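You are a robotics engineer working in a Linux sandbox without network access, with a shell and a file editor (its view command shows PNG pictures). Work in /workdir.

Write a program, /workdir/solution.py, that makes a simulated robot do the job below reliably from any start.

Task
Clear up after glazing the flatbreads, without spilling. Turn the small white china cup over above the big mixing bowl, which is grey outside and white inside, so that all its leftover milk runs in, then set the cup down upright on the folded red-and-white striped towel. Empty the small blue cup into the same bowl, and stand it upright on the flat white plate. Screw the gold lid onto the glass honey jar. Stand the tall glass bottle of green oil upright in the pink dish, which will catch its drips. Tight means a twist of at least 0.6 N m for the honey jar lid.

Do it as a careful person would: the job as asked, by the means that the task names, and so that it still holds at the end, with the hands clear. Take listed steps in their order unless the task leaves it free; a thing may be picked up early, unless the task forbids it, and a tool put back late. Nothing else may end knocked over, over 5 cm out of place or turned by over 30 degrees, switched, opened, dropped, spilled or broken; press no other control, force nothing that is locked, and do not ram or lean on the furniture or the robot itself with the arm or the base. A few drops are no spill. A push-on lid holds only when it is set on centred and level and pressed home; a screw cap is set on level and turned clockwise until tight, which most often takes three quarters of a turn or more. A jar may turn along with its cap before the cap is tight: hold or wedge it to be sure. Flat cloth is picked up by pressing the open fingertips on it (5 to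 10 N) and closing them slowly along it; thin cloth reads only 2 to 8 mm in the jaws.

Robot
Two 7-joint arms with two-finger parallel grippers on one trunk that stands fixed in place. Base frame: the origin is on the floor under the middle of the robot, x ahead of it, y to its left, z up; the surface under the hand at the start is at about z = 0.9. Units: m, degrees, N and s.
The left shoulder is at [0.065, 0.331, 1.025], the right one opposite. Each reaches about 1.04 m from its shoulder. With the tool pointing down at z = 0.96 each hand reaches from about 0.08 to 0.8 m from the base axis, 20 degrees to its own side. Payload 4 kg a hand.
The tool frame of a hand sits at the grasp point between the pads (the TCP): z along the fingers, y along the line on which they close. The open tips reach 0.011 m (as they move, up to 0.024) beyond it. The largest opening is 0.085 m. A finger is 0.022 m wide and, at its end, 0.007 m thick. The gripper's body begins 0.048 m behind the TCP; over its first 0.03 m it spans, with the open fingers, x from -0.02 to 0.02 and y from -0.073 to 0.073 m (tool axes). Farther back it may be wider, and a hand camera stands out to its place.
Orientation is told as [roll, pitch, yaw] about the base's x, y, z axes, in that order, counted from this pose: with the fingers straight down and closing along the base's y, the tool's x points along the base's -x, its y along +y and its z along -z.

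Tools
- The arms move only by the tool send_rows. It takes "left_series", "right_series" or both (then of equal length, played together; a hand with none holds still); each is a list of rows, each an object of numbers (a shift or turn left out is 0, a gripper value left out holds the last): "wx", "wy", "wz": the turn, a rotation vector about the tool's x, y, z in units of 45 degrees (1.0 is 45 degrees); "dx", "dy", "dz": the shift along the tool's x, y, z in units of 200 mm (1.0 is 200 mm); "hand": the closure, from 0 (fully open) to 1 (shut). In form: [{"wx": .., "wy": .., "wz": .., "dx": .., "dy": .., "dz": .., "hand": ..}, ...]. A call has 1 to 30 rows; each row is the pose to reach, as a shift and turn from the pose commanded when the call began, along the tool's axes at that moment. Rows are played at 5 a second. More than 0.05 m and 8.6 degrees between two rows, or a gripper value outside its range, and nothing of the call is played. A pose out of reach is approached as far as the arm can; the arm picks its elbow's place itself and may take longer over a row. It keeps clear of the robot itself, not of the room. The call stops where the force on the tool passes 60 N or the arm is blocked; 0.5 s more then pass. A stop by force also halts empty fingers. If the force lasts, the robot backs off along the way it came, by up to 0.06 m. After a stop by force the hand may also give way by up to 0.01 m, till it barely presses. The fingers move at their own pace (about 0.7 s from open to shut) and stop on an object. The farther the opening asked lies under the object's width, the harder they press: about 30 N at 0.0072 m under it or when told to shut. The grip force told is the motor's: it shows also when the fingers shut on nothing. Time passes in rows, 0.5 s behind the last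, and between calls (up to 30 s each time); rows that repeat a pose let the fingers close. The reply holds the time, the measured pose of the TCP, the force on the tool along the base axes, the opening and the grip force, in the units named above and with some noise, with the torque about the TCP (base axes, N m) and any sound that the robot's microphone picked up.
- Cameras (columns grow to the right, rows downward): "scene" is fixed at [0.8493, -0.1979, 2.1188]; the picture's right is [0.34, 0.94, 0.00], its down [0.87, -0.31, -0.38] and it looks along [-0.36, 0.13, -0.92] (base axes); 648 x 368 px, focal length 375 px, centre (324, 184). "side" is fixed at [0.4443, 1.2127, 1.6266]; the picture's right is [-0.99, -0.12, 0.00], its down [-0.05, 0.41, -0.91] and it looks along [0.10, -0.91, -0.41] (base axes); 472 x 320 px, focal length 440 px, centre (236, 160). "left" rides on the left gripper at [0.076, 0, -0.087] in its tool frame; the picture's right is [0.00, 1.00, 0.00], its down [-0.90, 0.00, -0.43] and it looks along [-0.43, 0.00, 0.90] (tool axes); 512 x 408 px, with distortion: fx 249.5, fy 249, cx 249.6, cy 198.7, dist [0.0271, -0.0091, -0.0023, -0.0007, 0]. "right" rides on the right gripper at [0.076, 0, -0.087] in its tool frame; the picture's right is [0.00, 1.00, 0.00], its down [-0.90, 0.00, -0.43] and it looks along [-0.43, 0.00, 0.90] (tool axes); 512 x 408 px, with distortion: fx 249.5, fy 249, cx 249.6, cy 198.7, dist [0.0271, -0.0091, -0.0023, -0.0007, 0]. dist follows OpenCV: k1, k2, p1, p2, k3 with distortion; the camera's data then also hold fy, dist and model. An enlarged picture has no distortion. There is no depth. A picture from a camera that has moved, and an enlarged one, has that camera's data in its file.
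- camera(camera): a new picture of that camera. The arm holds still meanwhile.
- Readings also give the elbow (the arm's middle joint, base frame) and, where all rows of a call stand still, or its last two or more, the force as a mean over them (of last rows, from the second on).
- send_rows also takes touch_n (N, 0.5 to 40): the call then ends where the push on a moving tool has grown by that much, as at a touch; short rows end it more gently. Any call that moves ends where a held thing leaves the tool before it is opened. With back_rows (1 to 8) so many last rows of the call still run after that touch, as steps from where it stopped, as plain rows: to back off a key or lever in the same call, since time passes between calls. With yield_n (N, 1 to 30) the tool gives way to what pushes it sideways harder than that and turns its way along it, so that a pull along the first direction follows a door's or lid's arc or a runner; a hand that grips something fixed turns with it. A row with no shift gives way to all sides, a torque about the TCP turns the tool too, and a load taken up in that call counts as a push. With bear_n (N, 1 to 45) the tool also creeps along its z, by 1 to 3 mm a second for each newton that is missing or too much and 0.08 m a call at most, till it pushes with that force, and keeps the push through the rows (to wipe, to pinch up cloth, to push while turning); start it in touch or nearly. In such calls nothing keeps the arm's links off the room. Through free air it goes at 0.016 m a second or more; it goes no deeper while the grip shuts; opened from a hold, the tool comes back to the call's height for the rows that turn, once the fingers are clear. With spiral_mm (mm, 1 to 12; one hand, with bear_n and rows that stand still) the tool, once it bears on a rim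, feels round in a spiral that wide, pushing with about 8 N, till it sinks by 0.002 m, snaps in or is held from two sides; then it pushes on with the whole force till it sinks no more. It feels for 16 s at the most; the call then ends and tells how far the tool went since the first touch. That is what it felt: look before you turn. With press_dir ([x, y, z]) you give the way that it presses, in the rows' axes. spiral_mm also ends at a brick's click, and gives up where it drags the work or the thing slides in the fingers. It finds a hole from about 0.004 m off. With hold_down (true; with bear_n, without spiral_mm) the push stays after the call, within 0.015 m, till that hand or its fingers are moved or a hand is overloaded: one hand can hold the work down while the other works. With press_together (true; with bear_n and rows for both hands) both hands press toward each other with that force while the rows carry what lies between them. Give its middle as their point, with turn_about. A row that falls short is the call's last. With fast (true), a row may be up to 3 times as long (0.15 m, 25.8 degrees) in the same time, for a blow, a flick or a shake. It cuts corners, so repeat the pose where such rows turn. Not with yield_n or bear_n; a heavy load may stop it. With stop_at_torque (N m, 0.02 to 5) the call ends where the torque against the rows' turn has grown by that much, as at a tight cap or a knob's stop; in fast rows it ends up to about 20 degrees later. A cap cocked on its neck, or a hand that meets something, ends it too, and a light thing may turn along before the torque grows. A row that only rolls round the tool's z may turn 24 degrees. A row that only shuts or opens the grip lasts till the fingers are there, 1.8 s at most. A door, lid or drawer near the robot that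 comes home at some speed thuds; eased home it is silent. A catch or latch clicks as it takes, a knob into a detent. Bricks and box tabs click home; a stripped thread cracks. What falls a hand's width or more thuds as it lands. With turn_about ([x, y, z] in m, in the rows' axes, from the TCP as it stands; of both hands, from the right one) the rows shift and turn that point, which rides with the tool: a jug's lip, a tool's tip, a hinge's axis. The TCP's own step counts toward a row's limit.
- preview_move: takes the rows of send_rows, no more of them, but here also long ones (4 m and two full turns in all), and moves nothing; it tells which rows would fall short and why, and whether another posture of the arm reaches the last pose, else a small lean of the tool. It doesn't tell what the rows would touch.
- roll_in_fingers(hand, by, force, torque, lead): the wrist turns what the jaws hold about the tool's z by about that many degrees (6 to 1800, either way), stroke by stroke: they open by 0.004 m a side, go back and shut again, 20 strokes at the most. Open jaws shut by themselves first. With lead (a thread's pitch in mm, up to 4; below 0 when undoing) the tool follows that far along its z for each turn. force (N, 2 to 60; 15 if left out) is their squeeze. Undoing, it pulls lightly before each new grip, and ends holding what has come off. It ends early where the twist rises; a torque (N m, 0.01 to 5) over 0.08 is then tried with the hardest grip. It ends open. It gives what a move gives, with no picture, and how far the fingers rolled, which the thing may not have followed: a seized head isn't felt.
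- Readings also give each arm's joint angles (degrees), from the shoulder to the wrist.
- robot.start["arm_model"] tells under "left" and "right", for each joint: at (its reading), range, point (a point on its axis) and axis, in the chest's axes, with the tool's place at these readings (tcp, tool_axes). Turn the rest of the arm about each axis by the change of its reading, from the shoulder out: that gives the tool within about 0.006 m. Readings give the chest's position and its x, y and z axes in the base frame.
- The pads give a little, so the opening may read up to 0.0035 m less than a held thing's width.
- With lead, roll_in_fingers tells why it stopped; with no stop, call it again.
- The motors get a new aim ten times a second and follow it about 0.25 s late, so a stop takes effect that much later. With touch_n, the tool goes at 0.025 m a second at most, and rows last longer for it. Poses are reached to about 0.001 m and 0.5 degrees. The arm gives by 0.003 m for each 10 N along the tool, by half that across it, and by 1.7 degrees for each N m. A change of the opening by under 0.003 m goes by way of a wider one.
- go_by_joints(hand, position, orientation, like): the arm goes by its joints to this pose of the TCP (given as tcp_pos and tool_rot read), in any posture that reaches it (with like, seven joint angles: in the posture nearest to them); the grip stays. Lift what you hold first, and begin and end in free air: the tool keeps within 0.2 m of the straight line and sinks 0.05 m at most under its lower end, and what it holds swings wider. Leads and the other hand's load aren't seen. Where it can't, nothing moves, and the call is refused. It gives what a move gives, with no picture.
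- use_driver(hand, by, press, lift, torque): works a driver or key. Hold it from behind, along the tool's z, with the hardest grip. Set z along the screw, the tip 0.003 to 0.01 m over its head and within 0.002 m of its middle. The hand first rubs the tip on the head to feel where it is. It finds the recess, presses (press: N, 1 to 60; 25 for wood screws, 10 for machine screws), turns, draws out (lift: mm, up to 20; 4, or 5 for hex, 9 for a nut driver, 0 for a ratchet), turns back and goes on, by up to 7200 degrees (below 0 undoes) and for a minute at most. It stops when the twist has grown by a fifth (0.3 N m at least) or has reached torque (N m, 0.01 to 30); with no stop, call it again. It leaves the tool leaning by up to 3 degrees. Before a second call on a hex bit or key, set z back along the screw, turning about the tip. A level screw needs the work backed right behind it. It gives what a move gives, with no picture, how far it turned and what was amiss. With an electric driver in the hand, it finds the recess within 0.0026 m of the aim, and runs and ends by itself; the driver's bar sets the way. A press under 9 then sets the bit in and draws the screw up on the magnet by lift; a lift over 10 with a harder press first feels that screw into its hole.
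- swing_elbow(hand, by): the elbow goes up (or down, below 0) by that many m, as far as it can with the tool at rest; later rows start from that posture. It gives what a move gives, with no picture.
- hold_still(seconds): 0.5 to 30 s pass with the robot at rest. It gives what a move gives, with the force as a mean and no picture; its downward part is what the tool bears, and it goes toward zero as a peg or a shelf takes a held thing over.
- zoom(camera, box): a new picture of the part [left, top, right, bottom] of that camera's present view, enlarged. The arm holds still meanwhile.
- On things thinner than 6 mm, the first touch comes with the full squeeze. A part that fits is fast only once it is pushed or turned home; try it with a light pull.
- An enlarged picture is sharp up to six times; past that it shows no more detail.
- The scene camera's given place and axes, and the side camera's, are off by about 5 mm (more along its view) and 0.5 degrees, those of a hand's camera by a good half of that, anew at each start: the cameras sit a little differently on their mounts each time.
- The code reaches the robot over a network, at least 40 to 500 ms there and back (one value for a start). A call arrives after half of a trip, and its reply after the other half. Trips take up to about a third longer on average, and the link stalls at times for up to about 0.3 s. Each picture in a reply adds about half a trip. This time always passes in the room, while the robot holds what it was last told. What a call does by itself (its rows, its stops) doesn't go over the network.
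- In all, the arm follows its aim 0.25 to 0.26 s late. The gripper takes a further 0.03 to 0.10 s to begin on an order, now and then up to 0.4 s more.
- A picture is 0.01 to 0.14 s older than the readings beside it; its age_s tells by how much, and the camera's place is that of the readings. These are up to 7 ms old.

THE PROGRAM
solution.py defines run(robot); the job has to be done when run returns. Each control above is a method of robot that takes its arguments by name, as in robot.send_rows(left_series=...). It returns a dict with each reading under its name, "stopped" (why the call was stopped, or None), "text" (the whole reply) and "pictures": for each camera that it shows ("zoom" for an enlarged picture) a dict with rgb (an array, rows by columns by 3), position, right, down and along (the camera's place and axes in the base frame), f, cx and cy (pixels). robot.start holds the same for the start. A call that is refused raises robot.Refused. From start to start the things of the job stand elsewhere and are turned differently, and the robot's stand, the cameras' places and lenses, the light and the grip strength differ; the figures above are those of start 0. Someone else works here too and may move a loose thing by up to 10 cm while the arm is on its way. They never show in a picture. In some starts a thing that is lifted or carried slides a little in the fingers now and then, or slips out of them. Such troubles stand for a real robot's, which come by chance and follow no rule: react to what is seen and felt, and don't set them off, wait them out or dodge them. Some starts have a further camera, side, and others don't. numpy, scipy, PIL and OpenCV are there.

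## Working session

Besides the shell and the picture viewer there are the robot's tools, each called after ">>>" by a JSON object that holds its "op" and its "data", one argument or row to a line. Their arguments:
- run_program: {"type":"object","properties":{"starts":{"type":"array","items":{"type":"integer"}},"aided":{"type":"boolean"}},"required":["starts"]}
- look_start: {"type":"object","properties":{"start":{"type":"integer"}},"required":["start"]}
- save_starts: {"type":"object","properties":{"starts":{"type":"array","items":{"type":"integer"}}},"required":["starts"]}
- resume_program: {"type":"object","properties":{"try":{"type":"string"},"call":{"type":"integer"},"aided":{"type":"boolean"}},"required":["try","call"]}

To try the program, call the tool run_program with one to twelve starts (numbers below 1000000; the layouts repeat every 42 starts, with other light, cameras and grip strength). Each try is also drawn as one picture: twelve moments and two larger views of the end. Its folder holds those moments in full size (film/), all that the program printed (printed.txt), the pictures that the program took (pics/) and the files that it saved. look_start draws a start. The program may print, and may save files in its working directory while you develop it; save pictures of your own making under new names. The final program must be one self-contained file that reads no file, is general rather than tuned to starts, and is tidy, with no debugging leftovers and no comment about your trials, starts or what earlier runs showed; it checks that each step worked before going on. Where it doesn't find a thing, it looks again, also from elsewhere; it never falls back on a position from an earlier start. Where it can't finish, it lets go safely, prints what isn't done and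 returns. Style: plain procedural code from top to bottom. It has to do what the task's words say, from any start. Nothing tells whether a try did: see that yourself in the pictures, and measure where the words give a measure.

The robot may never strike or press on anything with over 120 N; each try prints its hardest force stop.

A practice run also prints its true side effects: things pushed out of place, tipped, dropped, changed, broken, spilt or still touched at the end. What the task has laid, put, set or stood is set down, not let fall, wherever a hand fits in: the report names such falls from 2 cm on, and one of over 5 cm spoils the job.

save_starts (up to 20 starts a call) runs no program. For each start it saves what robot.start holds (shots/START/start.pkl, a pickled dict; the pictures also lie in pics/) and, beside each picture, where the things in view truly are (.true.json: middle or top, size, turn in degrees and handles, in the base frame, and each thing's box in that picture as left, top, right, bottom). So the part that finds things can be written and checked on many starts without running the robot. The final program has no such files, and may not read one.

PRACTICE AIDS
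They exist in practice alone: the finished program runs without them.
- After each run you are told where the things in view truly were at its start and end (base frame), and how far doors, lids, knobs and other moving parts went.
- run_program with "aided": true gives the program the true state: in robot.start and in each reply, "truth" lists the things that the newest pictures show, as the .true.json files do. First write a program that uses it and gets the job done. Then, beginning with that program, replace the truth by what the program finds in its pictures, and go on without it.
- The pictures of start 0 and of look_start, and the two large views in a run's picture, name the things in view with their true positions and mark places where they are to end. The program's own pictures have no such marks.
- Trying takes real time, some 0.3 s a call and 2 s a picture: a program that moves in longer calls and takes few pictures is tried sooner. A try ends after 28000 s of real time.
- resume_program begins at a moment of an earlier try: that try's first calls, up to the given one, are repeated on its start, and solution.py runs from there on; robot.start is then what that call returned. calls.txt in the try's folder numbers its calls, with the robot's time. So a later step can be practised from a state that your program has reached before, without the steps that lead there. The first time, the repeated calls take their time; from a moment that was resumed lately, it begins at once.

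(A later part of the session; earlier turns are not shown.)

```bash
cd /workdir; cat parts/30_move.py parts/40_vision.py
```

```text
# ---------------------------------------------------------------- moving

def other_hand(hand):
    return HANDS[1 - HANDS.index(hand)]


def call(control, **arguments):
    """Use a control and keep its readings."""
    robot = state["robot"]
    try:
        reply = getattr(robot, control)(**arguments)
    except robot.Refused as refusal:
        raise Refusal(f"{control} was refused: {refusal}")
    if "time" in reply:
        state["now"] = reply
    return reply


def reading(hand, name):
    return np.array(state["now"][f"{hand}_{name}"])


def joints_now(hand):
    return np.radians(reading(hand, "joint angles"))


def measured_pose(hand):
    turn = Rotation.from_euler("xyz", reading(hand, "tool_rot"), degrees=True)
    return reading(hand, "tcp_pos"), turn.as_matrix() @ TOOL_DOWN


def way_now(hand, point=np.zeros(3)):
    tcp, tool = state["sent"][hand]
    return np.concatenate([tcp + tool @ point, state["angles"][hand]])


def take_measured(hand):
    """After a stop the hand's aim is where it stands."""
    tcp, tool = state["sent"][hand] = measured_pose(hand)
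    known = state["angles"][hand]

    def misfit(angles):
        turn = Rotation.from_matrix(attitude(angles).T @ tool).as_rotvec(degrees=True)
        return np.append(turn, 0.05 * (angles - known)[2])

    state["angles"][hand] = least_squares(misfit, known).x


def closure(opening):
    return float(np.clip(1 - opening / FULL_OPENING, 0, 1))


def follow(hand, ways, point=np.zeros(3), stride=0.04, swing=8.0, eased=0, opening=None, **options):
    """Move through the ways in straight legs. True if a touch or a torque ended the move.

    Stride and swing bound a row. An eased leg has at least that many rows and starts and ends softly.
    """
    last, samples = way_now(hand, point), []
    for way in np.atleast_2d(np.array(ways, float)):
        tcp, tool = tool_pose(np.linspace(last, way, 21), point)
        length = np.linalg.norm(np.diff(tcp, axis=0), axis=1).max() * 20
        turn = np.degrees(Rotation.from_matrix(tool[1:] @ tool[:-1].transpose(0, 2, 1)).magnitude().max()) * 20
        rows = int(np.ceil(max(length / stride, turn / swing, 0.5) * (2 if eased else 1)))
        shares = np.linspace(0, 1, max(rows, eased) + 1)[1:, None]
        if eased:
            shares -= np.sin(2 * np.pi * shares) / (2 * np.pi)
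        samples += list(last + shares * (way - last))
        last = way
    for batch in np.array_split(np.array(samples), -(-len(samples) // 30)):
        origin, axes = state["sent"][hand]
        tcp, tool = tool_pose(batch, point)
        turns = Rotation.from_matrix(axes.T @ tool).as_rotvec(degrees=True)
        rows = [dict(zip(("dx", "dy", "dz", "wx", "wy", "wz"), values))
                for values in np.hstack([(tcp - origin) @ axes / 0.2, turns / 45]).tolist()]
        if opening is not None:
            rows[0]["hand"] = closure(opening)
        reply = call("send_rows", **{f"{hand}_series": rows}, **options)
        remarks = " ".join(f"{key}: {value}" for key, value in reply.items()
                           if key.startswith("stopped in") or "out of reach" in key)
        if remarks or reply["stopped"] or "bear_n" in options:
            at, axes = measured_pose(hand)
            nearest = np.argmin(np.linalg.norm(tcp - at, axis=1) + 0.1 * np.linalg.norm(tool - axes, axis=(1, 2)))
            state["angles"][hand] = batch[nearest, 3:]
            take_measured(hand)
        else:
            state["sent"][hand], state["angles"][hand] = (tcp[-1], tool[-1]), batch[-1, 3:]
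        if remarks or reply["stopped"]:
            if "asked" in remarks:
                return True
            raise Trouble(f"the {hand} hand fell short ({remarks or reply['stopped']})")
    return False


def shift(hand, by, **options):
    return follow(hand, way_now(hand) + np.append(by, [0, 0, 0]), **options)


def set_fingers(hand, opening):
    """Open or shut the fingers and give the opening that they reach."""
    call("send_rows", **{f"{hand}_series": [{"hand": closure(opening)}]})
    return float(reading(hand, "gripper_width"))


def go_to_posture(hand, goal):
    """Go by the joints, in halves where the tool would stray far from the straight line."""
    start = joints_now(hand)
    tcp, tool, _, _ = forward(hand, np.linspace(start, goal, 21))
    line = (tcp[-1] - tcp[0]) / (np.linalg.norm(tcp[-1] - tcp[0]) + 1e-9)
    along = np.clip((tcp - tcp[0]) @ line, 0, np.linalg.norm(tcp[-1] - tcp[0]))
    stray = np.linalg.norm(tcp - tcp[0] - along[:, None] * line, axis=1).max()
    if stray > 0.17 or tcp[:, 2].min() < min(tcp[0, 2], tcp[-1, 2]) - 0.035:
        go_to_posture(hand, (start + goal) / 2)
        return go_to_posture(hand, goal)
    turn = Rotation.from_matrix(tool[-1] @ TOOL_DOWN).as_euler("xyz", degrees=True)
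    reply = call("go_by_joints", hand=hand, position=tcp[-1].tolist(), orientation=turn.tolist(),
                 like=np.degrees(goal).tolist())
    state["sent"][hand] = tcp[-1], tool[-1]
    if reply["stopped"] or np.linalg.norm(reading(hand, "tcp_pos") - tcp[-1]) > 0.02:
        take_measured(hand)
        raise Trouble(f"the {hand} arm did not reach its posture ({reply['stopped']})")


def travel(hand, goal, partner=False):
    """Bring an empty arm to a posture, by another route if one is refused. True if it got there."""
    for attempt in range(4):
        route = joint_route(hand, goal, attempt == 0, partner)
        try:
            for posture in route or ():
                go_to_posture(hand, posture)
        except Refusal:
            continue
        if route:
            return True
    return False


def enter(plans, name, partner=False):
    """Bring an empty hand to the entry of the best plan that it can get to; gives that plan."""
    for plan in sorted(plans, key=lambda plan: plan["cost"])[:6]:
        hand = plan["hand"]
        if not partner:
            park(other_hand(hand))
        if travel(hand, plan["posture"], partner):
            state["angles"][hand] = plan["entry"][3:]
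            return plan
    raise Trouble(f"no clear way to the {name}")


def is_parked(hand):
    return np.abs(joints_now(hand) - PARKED).max() < 0.4


def park(hand, partner=False):
    if not (is_parked(hand) or travel(hand, PARKED, partner)):
        raise Trouble(f"no clear way back for the {hand} arm")


def level_hand_first():
    """At the jar, the hand that holds it from the side has to leave before the one on top."""
    return sorted(HANDS, key=lambda hand: -measured_pose(hand)[1][2, 2])


def park_both():
    for hand in level_hand_first():
        park(hand, partner=not is_parked(other_hand(hand)))


def advance(hand, stages, what):
    """Plan the stages afresh from where the hand stands; gives the ways of the first."""
    plans = search(hand, stages) or search(hand, stages[:2])
    if not plans:
        raise Trouble(f"the {hand} hand has no clear way {what}")
    return plans[0]["legs"][0]


def draw_back():
    """Before anything is known of the table: hands up and toward their shoulders, then aside."""
    for hand in HANDS:
        arm, (tcp, tool) = state["arms"][hand], measured_pose(hand)
        if tcp[2] < TABLE + 0.33:
            inward = (shoulder_of(hand) - tcp) * [1, 1, 0]
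            goal = tcp + inward * (1 - 0.27 / np.linalg.norm(inward)) + (TABLE + 0.32 - tcp[2]) * UP
            joints, _ = inverse(hand, joints_now(hand)[None], goal[None], tool[None], 12)
            go_to_posture(hand, np.clip(joints[0], arm["range"][:, 0] + 0.03, arm["range"][:, 1] - 0.03))
        go_to_posture(hand, PARKED)


def begin(robot):
    places.clear()
    state.clear()
    state.update(robot=robot, now=robot.start, random=np.random.default_rng(0), sent={}, angles={},
                 held={}, above={}, blueness={}, drift={}, done=set(), scene=robot.start["pictures"]["scene"],
                 clutter=np.ones((2 * MAP_CELLS + 1,) * 2))
    read_arm_models(robot.start)
    for hand in HANDS:
        state["angles"][hand] = np.array([180.0, 0.0, 0.0])
        take_measured(hand)


# ---------------------------------------------------------------- seeing

# For each thing: circular edges (radius, height) and a coloured band (tint, inner and outer radius,
# height, share of the band that shows the tint).
LOOKS = {
    "bowl": ([(0.129, 0.125), (0.123, 0.125)], ("pale", 0.0, 0.12, 0.125, 0.9)),
    "dish": ([(0.074, 0.04), (0.068, 0.04)], ("pink", 0.06, 0.074, 0.04, 0.5)),
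    "plate": ([(0.0995, 0.019)], ("pale", 0.0, 0.09, 0.015, 0.9)),
    "towel": ([], ("striped", 0.0, 0.1, 0.017, 0.8)),
    "jar": ([(0.035, 0.065), (0.0255, 0.094)], ("honey", 0.0, 0.03, 0.07, 0.4)),
    "lid": ([(0.03, 0.011)], ("gold", 0.0, 0.028, 0.013, 0.6)),
    "white cup": ([(0.045, 0.045), (0.0385, 0.045)], ("pale", 0.0, 0.036, 0.046, 0.8)),
    "blue cup": ([(0.045, 0.045), (0.0385, 0.045)], ("pale", 0.0, 0.036, 0.046, 0.8)),
}
FINE_CIRCLES = {"lid": [(0.0295, 0.012)], "jar": [(0.035, 0.066), (0.0216, 0.094)]}
# The bottle is known by its dark parts: cap, oil, and the stem of stopper and pourer. Their outlines
# pass through points on level circles: (height, radius, width of the edge, angles from the far side).
BOTTLE_OUTLINES = [
    [(0.351, 0.016, 0.0028, (30, 55, 80, 105, 130))],
    [(0.198, 0.035, 0.008, (25, 50, 75)), (0.15, 0.041, 0.009, (90,)), (0.09, 0.043, 0.01, (95,)),
     (0.04, 0.041, 0.01, (100, 130, 160))],
    [(0.323, 0.0098, 0.004, (100, 140, 170)), (0.374, 0.0045, 0.0025, (90,)), (0.386, 0.004, 0.0025, (90,))]]


def project(picture, points):
    """Pixel columns and rows of points; points behind the camera fall outside the picture."""
    relative = points - picture["position"]
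    depth = np.maximum(relative @ picture["along"], 1e-4)
    x, y = (np.clip(relative @ picture[axis] / depth, -2, 2) for axis in ("right", "down"))
    k1, k2, p1, p2, k3 = picture["dist"] if "dist" in picture else np.zeros(5)
    r2 = x * x + y * y
    radial = 1 + r2 * (k1 + r2 * (k2 + r2 * k3))
    x, y = (x * radial + 2 * p1 * x * y + p2 * (r2 + 2 * x * x),
            y * radial + 2 * p2 * x * y + p1 * (r2 + 2 * y * y))
    return picture["cx"] + picture["f"] * x, picture["cy"] + picture.get("fy", picture["f"]) * y


def develop(picture):
    """Add the colours relative to the picture's own grey, which takes out exposure and cast."""
    rgb = np.asarray(picture["rgb"], np.float32)
    some = rgb[::4, ::4].reshape(-1, 3)
    plain = some[(some.min(1) > 0.62 * some.max(1)) & (some.min(1) > 70) & (some.max(1) < 250)]
    grey = np.median(plain, axis=0) if len(plain) > 50 else np.full(3, 180, np.float32)
    return dict(picture, colours=(rgb + 6) / (grey + 6), clear=np.ones(rgb.shape[:2], np.float32))


def clear_view(picture, screens):
    """Mask of the pixels that none of the balls (x, y, z, radius) covers."""
    rows, columns = picture["rgb"].shape[:2]
    y, x = np.mgrid[2:rows:4, 2:columns:4][..., None]
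    rays = picture["along"] + ((x - picture["cx"]) * picture["right"] + (y - picture["cy"]) * picture["down"]) / picture["f"]
    centres, radii = screens[:, :3] - picture["position"], screens[:, 3]
    tangents = (centres ** 2).sum(1) - radii ** 2
    away = tangents > 0.02 ** 2
    covered = rays @ centres[away].T > np.linalg.norm(rays, axis=2, keepdims=True) * np.sqrt(tangents[away])
    return cv2.resize(np.float32(~covered.any(2)), (columns, rows))


def sample(picture, points, blur=0.0):
    """The colours at a grid of points, and which of them are in view."""
    columns, rows = (np.float32(pixels - 0.5) for pixels in project(picture, points))
    colours = cv2.GaussianBlur(picture["colours"], (0, 0), blur) if blur > 0.5 else picture["colours"]
    seen = cv2.remap(picture["clear"], columns, rows, cv2.INTER_LINEAR) > 0.9
    return cv2.remap(colours, columns, rows, cv2.INTER_LINEAR, borderMode=cv2.BORDER_REPLICATE), np.float32(seen)


def level_grid(centre, cells, cell):
    steps = np.arange(-cells, cells + 1) * cell
    return centre + np.stack(np.broadcast_arrays(steps[:, None], steps[None], 0.0), axis=-1)


def top_view(picture, centre, cells, cell):
    """The level plane through centre as seen from above (rows along x), and what of it is in view."""
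    pixels_in_cell = cell * picture["f"] / np.linalg.norm(centre - picture["position"])
    return sample(picture, level_grid(centre, cells, cell), 0.4 * pixels_in_cell)


def offsets(radius):
    """Complex offsets of the cells of a square kernel."""
    steps = np.arange(-int(radius) - 3, int(radius) + 4)
    return steps[:, None] + 1j * steps[None]


def gather(image, kernel):
    return cv2.filter2D(np.float32(image), -1, np.float32(kernel), borderType=cv2.BORDER_CONSTANT)


def band_mean(image, seen, inner, outer):
    """Mean of an image over the ring between two radii (cells) round each cell."""
    distance = np.abs(offsets(outer))
    band = np.clip(outer + 0.5 - distance, 0, 1) * np.clip(distance - inner + 1, 0, 1)
    band /= band.sum()
    return gather(image * seen, band) / np.maximum(gather(seen, band), 0.6)


def circle_evidence(view, seen, radius):
    """How well edges follow a circle of that radius (cells) round each cell, up to about 1."""
    smooth = cv2.GaussianBlur(np.log(view), (0, 0), 0.8)
    slope = np.gradient(smooth, axis=0) + 1j * np.gradient(smooth, axis=1)
    edges = seen * (slope ** 2).mean(2) / ((np.abs(slope) ** 2).mean(2) + 0.008 ** 2)
    offset = offsets(radius)
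    ring = np.exp(-0.5 * ((np.abs(offset) - radius) / 0.7) ** 2)
    ring /= ring.sum()
    normals = ring * np.exp(2j * np.angle(offset))
    return (gather(edges.real, normals.real) + gather(edges.imag, normals.imag)) / np.maximum(gather(seen, ring), 0.6)


def tint(kind, view, cell):
    """Mask of the cells that show a kind of colour."""
    red, green, blue = view.transpose(2, 0, 1)
    redness, yellowness = np.log(red / green), np.log(green / blue)
    if kind == "pale":
        return (green > 0.6) & (np.abs(redness) < 0.15) & (np.abs(yellowness) < 0.2)
    if kind == "pink":
        return (redness > 0.22) & (yellowness < -0.06)
    if kind == "honey":
        return (redness > 0.3) & (red < 1.0)
    if kind == "gold":
        return (yellowness > 0.35) & (redness < 0.4)
    if kind == "wood":
        return (yellowness > 0.17) & (redness < 0.4) & (green > 0.6)
    reds = np.uint8(redness > 0.35)
    brush = np.uint8(np.abs(offsets(0.018 / cell)) <= 0.018 / cell)
    stripes = reds & ~cv2.morphologyEx(reds, cv2.MORPH_OPEN, brush)
    return cv2.morphologyEx(stripes, cv2.MORPH_CLOSE, brush) > 0


def bottle_likeness(picture, feet):
    """How clearly the dark parts stand out along their outlines, for a grid of places."""
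    x, y, z = (feet - picture["position"]).transpose(2, 0, 1)
    parts = []
    for circles in BOTTLE_OUTLINES:
        contrasts, shown = [], []
        for height, radius, width, angles in circles:
            for angle in (*angles, *np.negative(angles)):
                outward = heading(azimuth_of((x, y)) + angle)
                (inner, _), (outer, seen) = (sample(picture, feet + height * UP + (radius + step) * outward)
                                             for step in (-width, width))
                contrasts.append(seen * np.tanh(np.log(outer.max(2) / inner.max(2)) / 0.25))
                shown.append(seen)
        parts.append(np.mean(contrasts, axis=0) / np.maximum(np.mean(shown, axis=0), 0.7))
    cap, oil, stem = parts
    slant = np.clip(2.5 * np.hypot(x, y) / np.abs(z) - 0.5, 0, 1)   # from straight above the cap hides the stem
    return 0.5 * np.minimum(cap, oil) + 0.5 * (cap + oil + 2 * slant * stem) / (2 + 2 * slant)


def likeness(name, picture, centre, cells, cell):
    """For each cell round centre, how much the picture looks as if the thing stood there."""
    if name == "bottle":
        return bottle_likeness(picture, level_grid(centre, cells, cell))
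    circles, (kind, inner, outer, height, share) = LOOKS[name]
    view, seen = top_view(picture, centre + height * UP, cells, cell)
    colour = band_mean(tint(kind, view, cell), seen, inner / cell, outer / cell) / share
    if not circles:
        return colour
    edges = [circle_evidence(*top_view(picture, centre + height * UP, cells, cell), radius / cell)
             for radius, height in circles]
    return np.minimum(colour, 1) * np.mean(edges, axis=0)


def peak(scores):
    """Row and column of the highest score, to a fraction of a cell, counted from the middle."""
    i, j = np.add(np.unravel_index(np.argmax(scores[1:-1, 1:-1]), np.subtract(scores.shape, 2)), 1)
    fine = [np.clip((a - c) / min(2 * (a - 2 * b + c), -1e-9), -0.5, 0.5)
            for a, b, c in (scores[i - 1:i + 2, j], scores[i, j - 1:j + 2])]
    return np.array([i, j]) + fine - len(scores) // 2


def spot(name, picture, near, reach, taken=()):
    """Best place for a thing within reach of near, apart from taken (place, radius), and its score."""
    radius = SHAPES[name][0][0]
    cell = max(radius / 45, 0.8 * np.linalg.norm(near - picture["position"]) / picture["f"], reach / 220)
    cells = int((reach + 1.5 * radius) / cell) + 4
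    scores = likeness(name, picture, near, cells, cell)
    ground = offsets(cells - 3) * cell + complex(*near[:2])
    away = np.abs(ground - complex(*near[:2]))
    scores[(away > reach) | (ground.real < 0.15) | (np.abs(ground) > 1.2)] = -1
    for place, size in taken:
        scores[np.abs(ground - complex(*place[:2])) < size] = -1
    favoured = scores + 0.1 * (away < 0.025)   # in doubt, a thing is where it was
    return near + np.append(peak(favoured) * cell, 0), float(scores.flat[favoured.argmax()])


def fine_spot(name, picture, near):
    """The middle of the lid or jar to a fraction of a millimetre, and its score."""
    cell = 0.0003
    cells = int(0.052 / cell)
    views = [(top_view(picture, near + height * UP, cells, cell), radius / cell) for radius, height in FINE_CIRCLES[name]]
    scores = np.mean([np.max([circle_evidence(*view, scale * radius) for scale in np.linspace(0.96, 1.04, 11)], axis=0)
                      for view, radius in views], axis=0)
    scores[np.abs(offsets(cells - 3)) * cell > 0.012] = -1
    return near + np.append(peak(scores) * cell, 0), float(scores.max())
```

```bash
cd /workdir; cat parts/45_find.py
```

```text
# ---------------------------------------------------------------- finding the things

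CUPS = ("white cup", "blue cup")
FAIR_SCORE, SURE_SCORE = 0.45, 0.62
BARELY_BLUE = 0.16
STRAY = 0.13   # how far from its last place a thing is looked for


def held_names():
    return [name for name, _ in state["held"].values()]


def screens(sought):
    """Balls that cover what may hide a thing: both arms, what they hold, and the bottle."""
    found = []
    for hand in HANDS:
        name, grasp = state["held"].get(hand, (None, make_grasp()))
        load = grasp["load"] + [0, 0, 0, 0.007] if name != sought else ()
        frames = *(value[None] for value in measured_pose(hand)), *forward(hand, joints_now(hand)[None])[2:]
        centres, radii = balls(frames, make_grasp(reading(hand, "gripper_width"), load=load))
        found += list(np.column_stack([centres[0], radii]))
    if "bottle" in places and "bottle" not in (sought, *held_names()):
        found += [[*(places["bottle"] + height * UP), 0.046] for height in (0.05, 0.1, 0.15, 0.2)]
    return np.array(found)


def photograph(camera, sought=None, box=None):
    """A picture, or an enlarged part of it, with whatever hides the thing sought masked out."""
    if box is None:
        picture = call("camera", camera=camera)["pictures"][camera]
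    else:
        picture = call("zoom", camera=camera, box=box)["pictures"]["zoom"]
    return dict(develop(picture), clear=clear_view(picture, screens(sought)))


def enlarge(camera, picture, sought, foot, half, top):
    """An enlarged picture of the space round a place, or None if that is out of the camera's view."""
    corners = foot + np.array([[x, y, z] for x in (-half, half) for y in (-half, half) for z in (0, top)])
    rows, columns = picture["rgb"].shape[:2]
    pixels = np.clip(np.column_stack(project(picture, corners)), 0, [columns, rows]).astype(int)
    if np.ptp(pixels, axis=0).min() < 16:
        return None
    return photograph(camera, sought, [*pixels.min(0).tolist(), *pixels.max(0).tolist()])


def others_than(name, shift=0.0):
    """Spots where the thing cannot be because another stands there."""
    stacks = [set(pair) for pair in PAIRS if pair[0] not in CUPS or pair[0] in state["done"]]
    return [(place - shift, SHAPES[other][0][0] + 0.5 * SHAPES[name][0][0]) for other, place in places.items()
            if other not in (name, *held_names()) and {name, other} not in stacks]


def note(name, place):
    """Keep a thing's place, with its foot on whatever it belongs on if that lies under it."""
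    seats = [SEAT[under] for top, under in PAIRS if top == name and under in SEAT and under in places
             and level_distance(place, places[under]) < SHAPES[under][0][0]]
    places[name] = np.append(place[:2], TABLE + sum(seats))


def scene_drift(place):
    """What to add to a place seen by the scene camera, judged by what the hand cameras saw."""
    if not state["drift"]:
        return np.zeros(3)
    spots, drifts = (np.array(values) for values in zip(*state["drift"].values()))
    odd = np.linalg.norm(drifts - np.median(drifts, axis=0), axis=1) / 0.012
    weights = 1 / (np.linalg.norm(spots - place, axis=1) ** 2 + 0.03) / (1 + odd ** 4)
    return weights @ drifts / weights.sum() * [1, 1, 0]


def look_from_above(name, near=None, reach=STRAY, least=FAIR_SCORE):
    """Look for a thing in an enlarged scene picture and note its place. Gives its score, or 0."""
    near = places[name] if near is None else near
    drift = scene_drift(near)
    picture = enlarge("scene", state["scene"], name, near - drift, reach + 1.3 * SHAPES[name][0][0], SHAPES[name][-1][1])
    if picture is None:
        return 0
    place, score = spot(name, picture, near - drift, reach, others_than(name, drift))
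    if score < least:
        return 0
    note(name, place + drift)
    state["above"][name], state["blueness"][name] = place, blueness(picture, place)
    return score


def look_by_hand(hand, name, reach=STRAY):
    """Look for a thing with a hand's camera and note its place. Gives its score, or 0."""
    place, score = spot(name, photograph(hand, name), places[name], reach, others_than(name))
    if score < FAIR_SCORE:
        return 0
    seen_above = state["above"].pop(name, None)
    if (seen_above is not None and level_distance(place, seen_above) < 0.03 and score > SURE_SCORE
            and name not in ("towel", "bottle")):
        state["drift"][name] = place, place - seen_above
    note(name, place)
    return score


def look_again(hand, name):
    """Find a thing on the way to it, from the hand or else from above; gives how far it was off."""
    before = places[name]
    if not (look_by_hand(hand, name) or look_from_above(name)):
        raise Trouble(f"lost sight of the {name}")
    return level_distance(before, places[name])


def has_moved(hand, name, must_show=False):
    """Look past a load at the thing that it is bound for. Its place stays unless it is clearly off."""
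    before, seen_above = places[name], dict(state["above"])
    if not (look_from_above(name) or look_by_hand(hand, name)) and must_show:
        raise Trouble(f"lost sight of the {name}")
    if level_distance(before, places[name]) > 0.022:
        return True
    places[name], state["above"] = before, seen_above
    return False


def blueness(picture, foot):
    """How much bluer than its inside the outer wall of a cup looks."""
    view, _ = top_view(picture, foot + 0.043 * UP, 60, 0.001)
    blue, radius = np.log(view[..., 2] / view[..., 0]), np.abs(offsets(57))
    return np.percentile(blue[(radius > 40) & (radius < 54)], 95) - np.median(blue[(radius > 33) & (radius < 41)])


def map_clutter():
    """Note where the wooden pins lie, which are the only other tall things near the job."""
    view, seen = top_view(state["scene"], TABLE_MIDDLE + 0.03 * UP, MAP_CELLS, MAP_CELL)
    wood = np.uint8(tint("wood", view, MAP_CELL) * seen)
    count, labels, stats, _ = cv2.connectedComponentsWithStats(cv2.morphologyEx(wood, cv2.MORPH_OPEN, np.ones((3, 3))))
    long = [label for label in range(1, count) if np.hypot(*stats[label, 2:4]) > 0.15 / MAP_CELL]
    distance = cv2.distanceTransform(np.uint8(~np.isin(labels, long)), cv2.DIST_L2, 5) * MAP_CELL
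    state["clutter"] = np.clip(distance - 0.01, 0, 1)


def is_bare(place, name):
    """Whether the scene picture shows bare table, with room for the thing, at a place."""
    radius = SHAPES[name][0][0] + 0.02
    view, seen = top_view(state["scene"], place - scene_drift(place), 20, MAP_CELL)
    coloured = np.ptp(np.log(view), axis=2) > 0.3
    return (place[0] > 0.3 and seen[20, 20] and band_mean(coloured, seen, 0, radius / MAP_CELL)[20, 20] < 0.05
            and all(level_distance(place, other) > size + radius for other, size in others_than(name)))


def search_from_above(name):
    """Enlarge the likeliest spots of the scene picture, then all parts of the table; gives the best score."""
    tried, best, whole = [], 0, photograph("scene", name)
    for _ in range(3):
        near, _ = spot(name, whole, TABLE_MIDDLE, 0.85, others_than(name) + tried)
        tried.append((near, 0.05))
        best = look_from_above(name, near + scene_drift(near), 0.04, max(best, FAIR_SCORE)) or best
        if best > SURE_SCORE:
            return best
    for x in (0.35, 0.63, 0.91):
        for y in (-0.14, 0.14, -0.42, 0.42, -0.7):
            best = look_from_above(name, np.array([x, y, TABLE]), 0.2, max(best, FAIR_SCORE)) or best
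            if best > SURE_SCORE:
                return best
    return best


def search_by_hand(name):
    """Look over the table from both hands' cameras. True if the thing was found."""
    for hand in HANDS:
        for azimuth in (-50, 0, 50):
            way = np.array([*(shoulder_of(hand) + 0.3 * heading(azimuth))[:2], TABLE + 0.48, azimuth, 50, 0])
            plans = search(hand, [([[to()]], make_grasp(), surroundings(hand))], way[None])
            if plans:
                enter(plans, "table")
                ahead = (way[:3] + 0.25 * heading(azimuth)) * [1, 1, 0] + TABLE * UP
                picture = photograph(hand, name)
                place, score = spot(name, picture, ahead, 0.45, others_than(name))
                if score > (FAIR_SCORE + SURE_SCORE) / 2:
                    note(name, place)
                    state["blueness"][name] = blueness(picture, place)
                    return True
    return False


def find(*names):
    """Bring the places of these things up to date, with the arms out of the way."""
    for name in names:
        if not (name in places and look_from_above(name)):
            places.pop(name, None)
            if not search_from_above(name):
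                search_by_hand(name)
                park_both()
    white, blue = (state["blueness"].get(cup, BARELY_BLUE) for cup in CUPS)
    if white > blue and not state["done"]:
        for notes in (places, state["above"], state["blueness"]):
            notes.update({other: notes.pop(cup) for cup, other in zip(CUPS, CUPS[::-1]) if cup in notes})


def need(*names):
    """Find these things and the bottle, which the arms must keep away from."""
    find(*dict.fromkeys(("bottle", *names)))
    for name in names:
        if name not in places:
            raise Trouble(f"cannot find the {name}")


def survey():
    """Clear the scene camera's view and find everything."""
    draw_back()
    state["scene"] = photograph("scene")
    map_clutter()
    find("bottle", "dish", "bowl", "towel", "plate", "jar", "lid", *CUPS)
```

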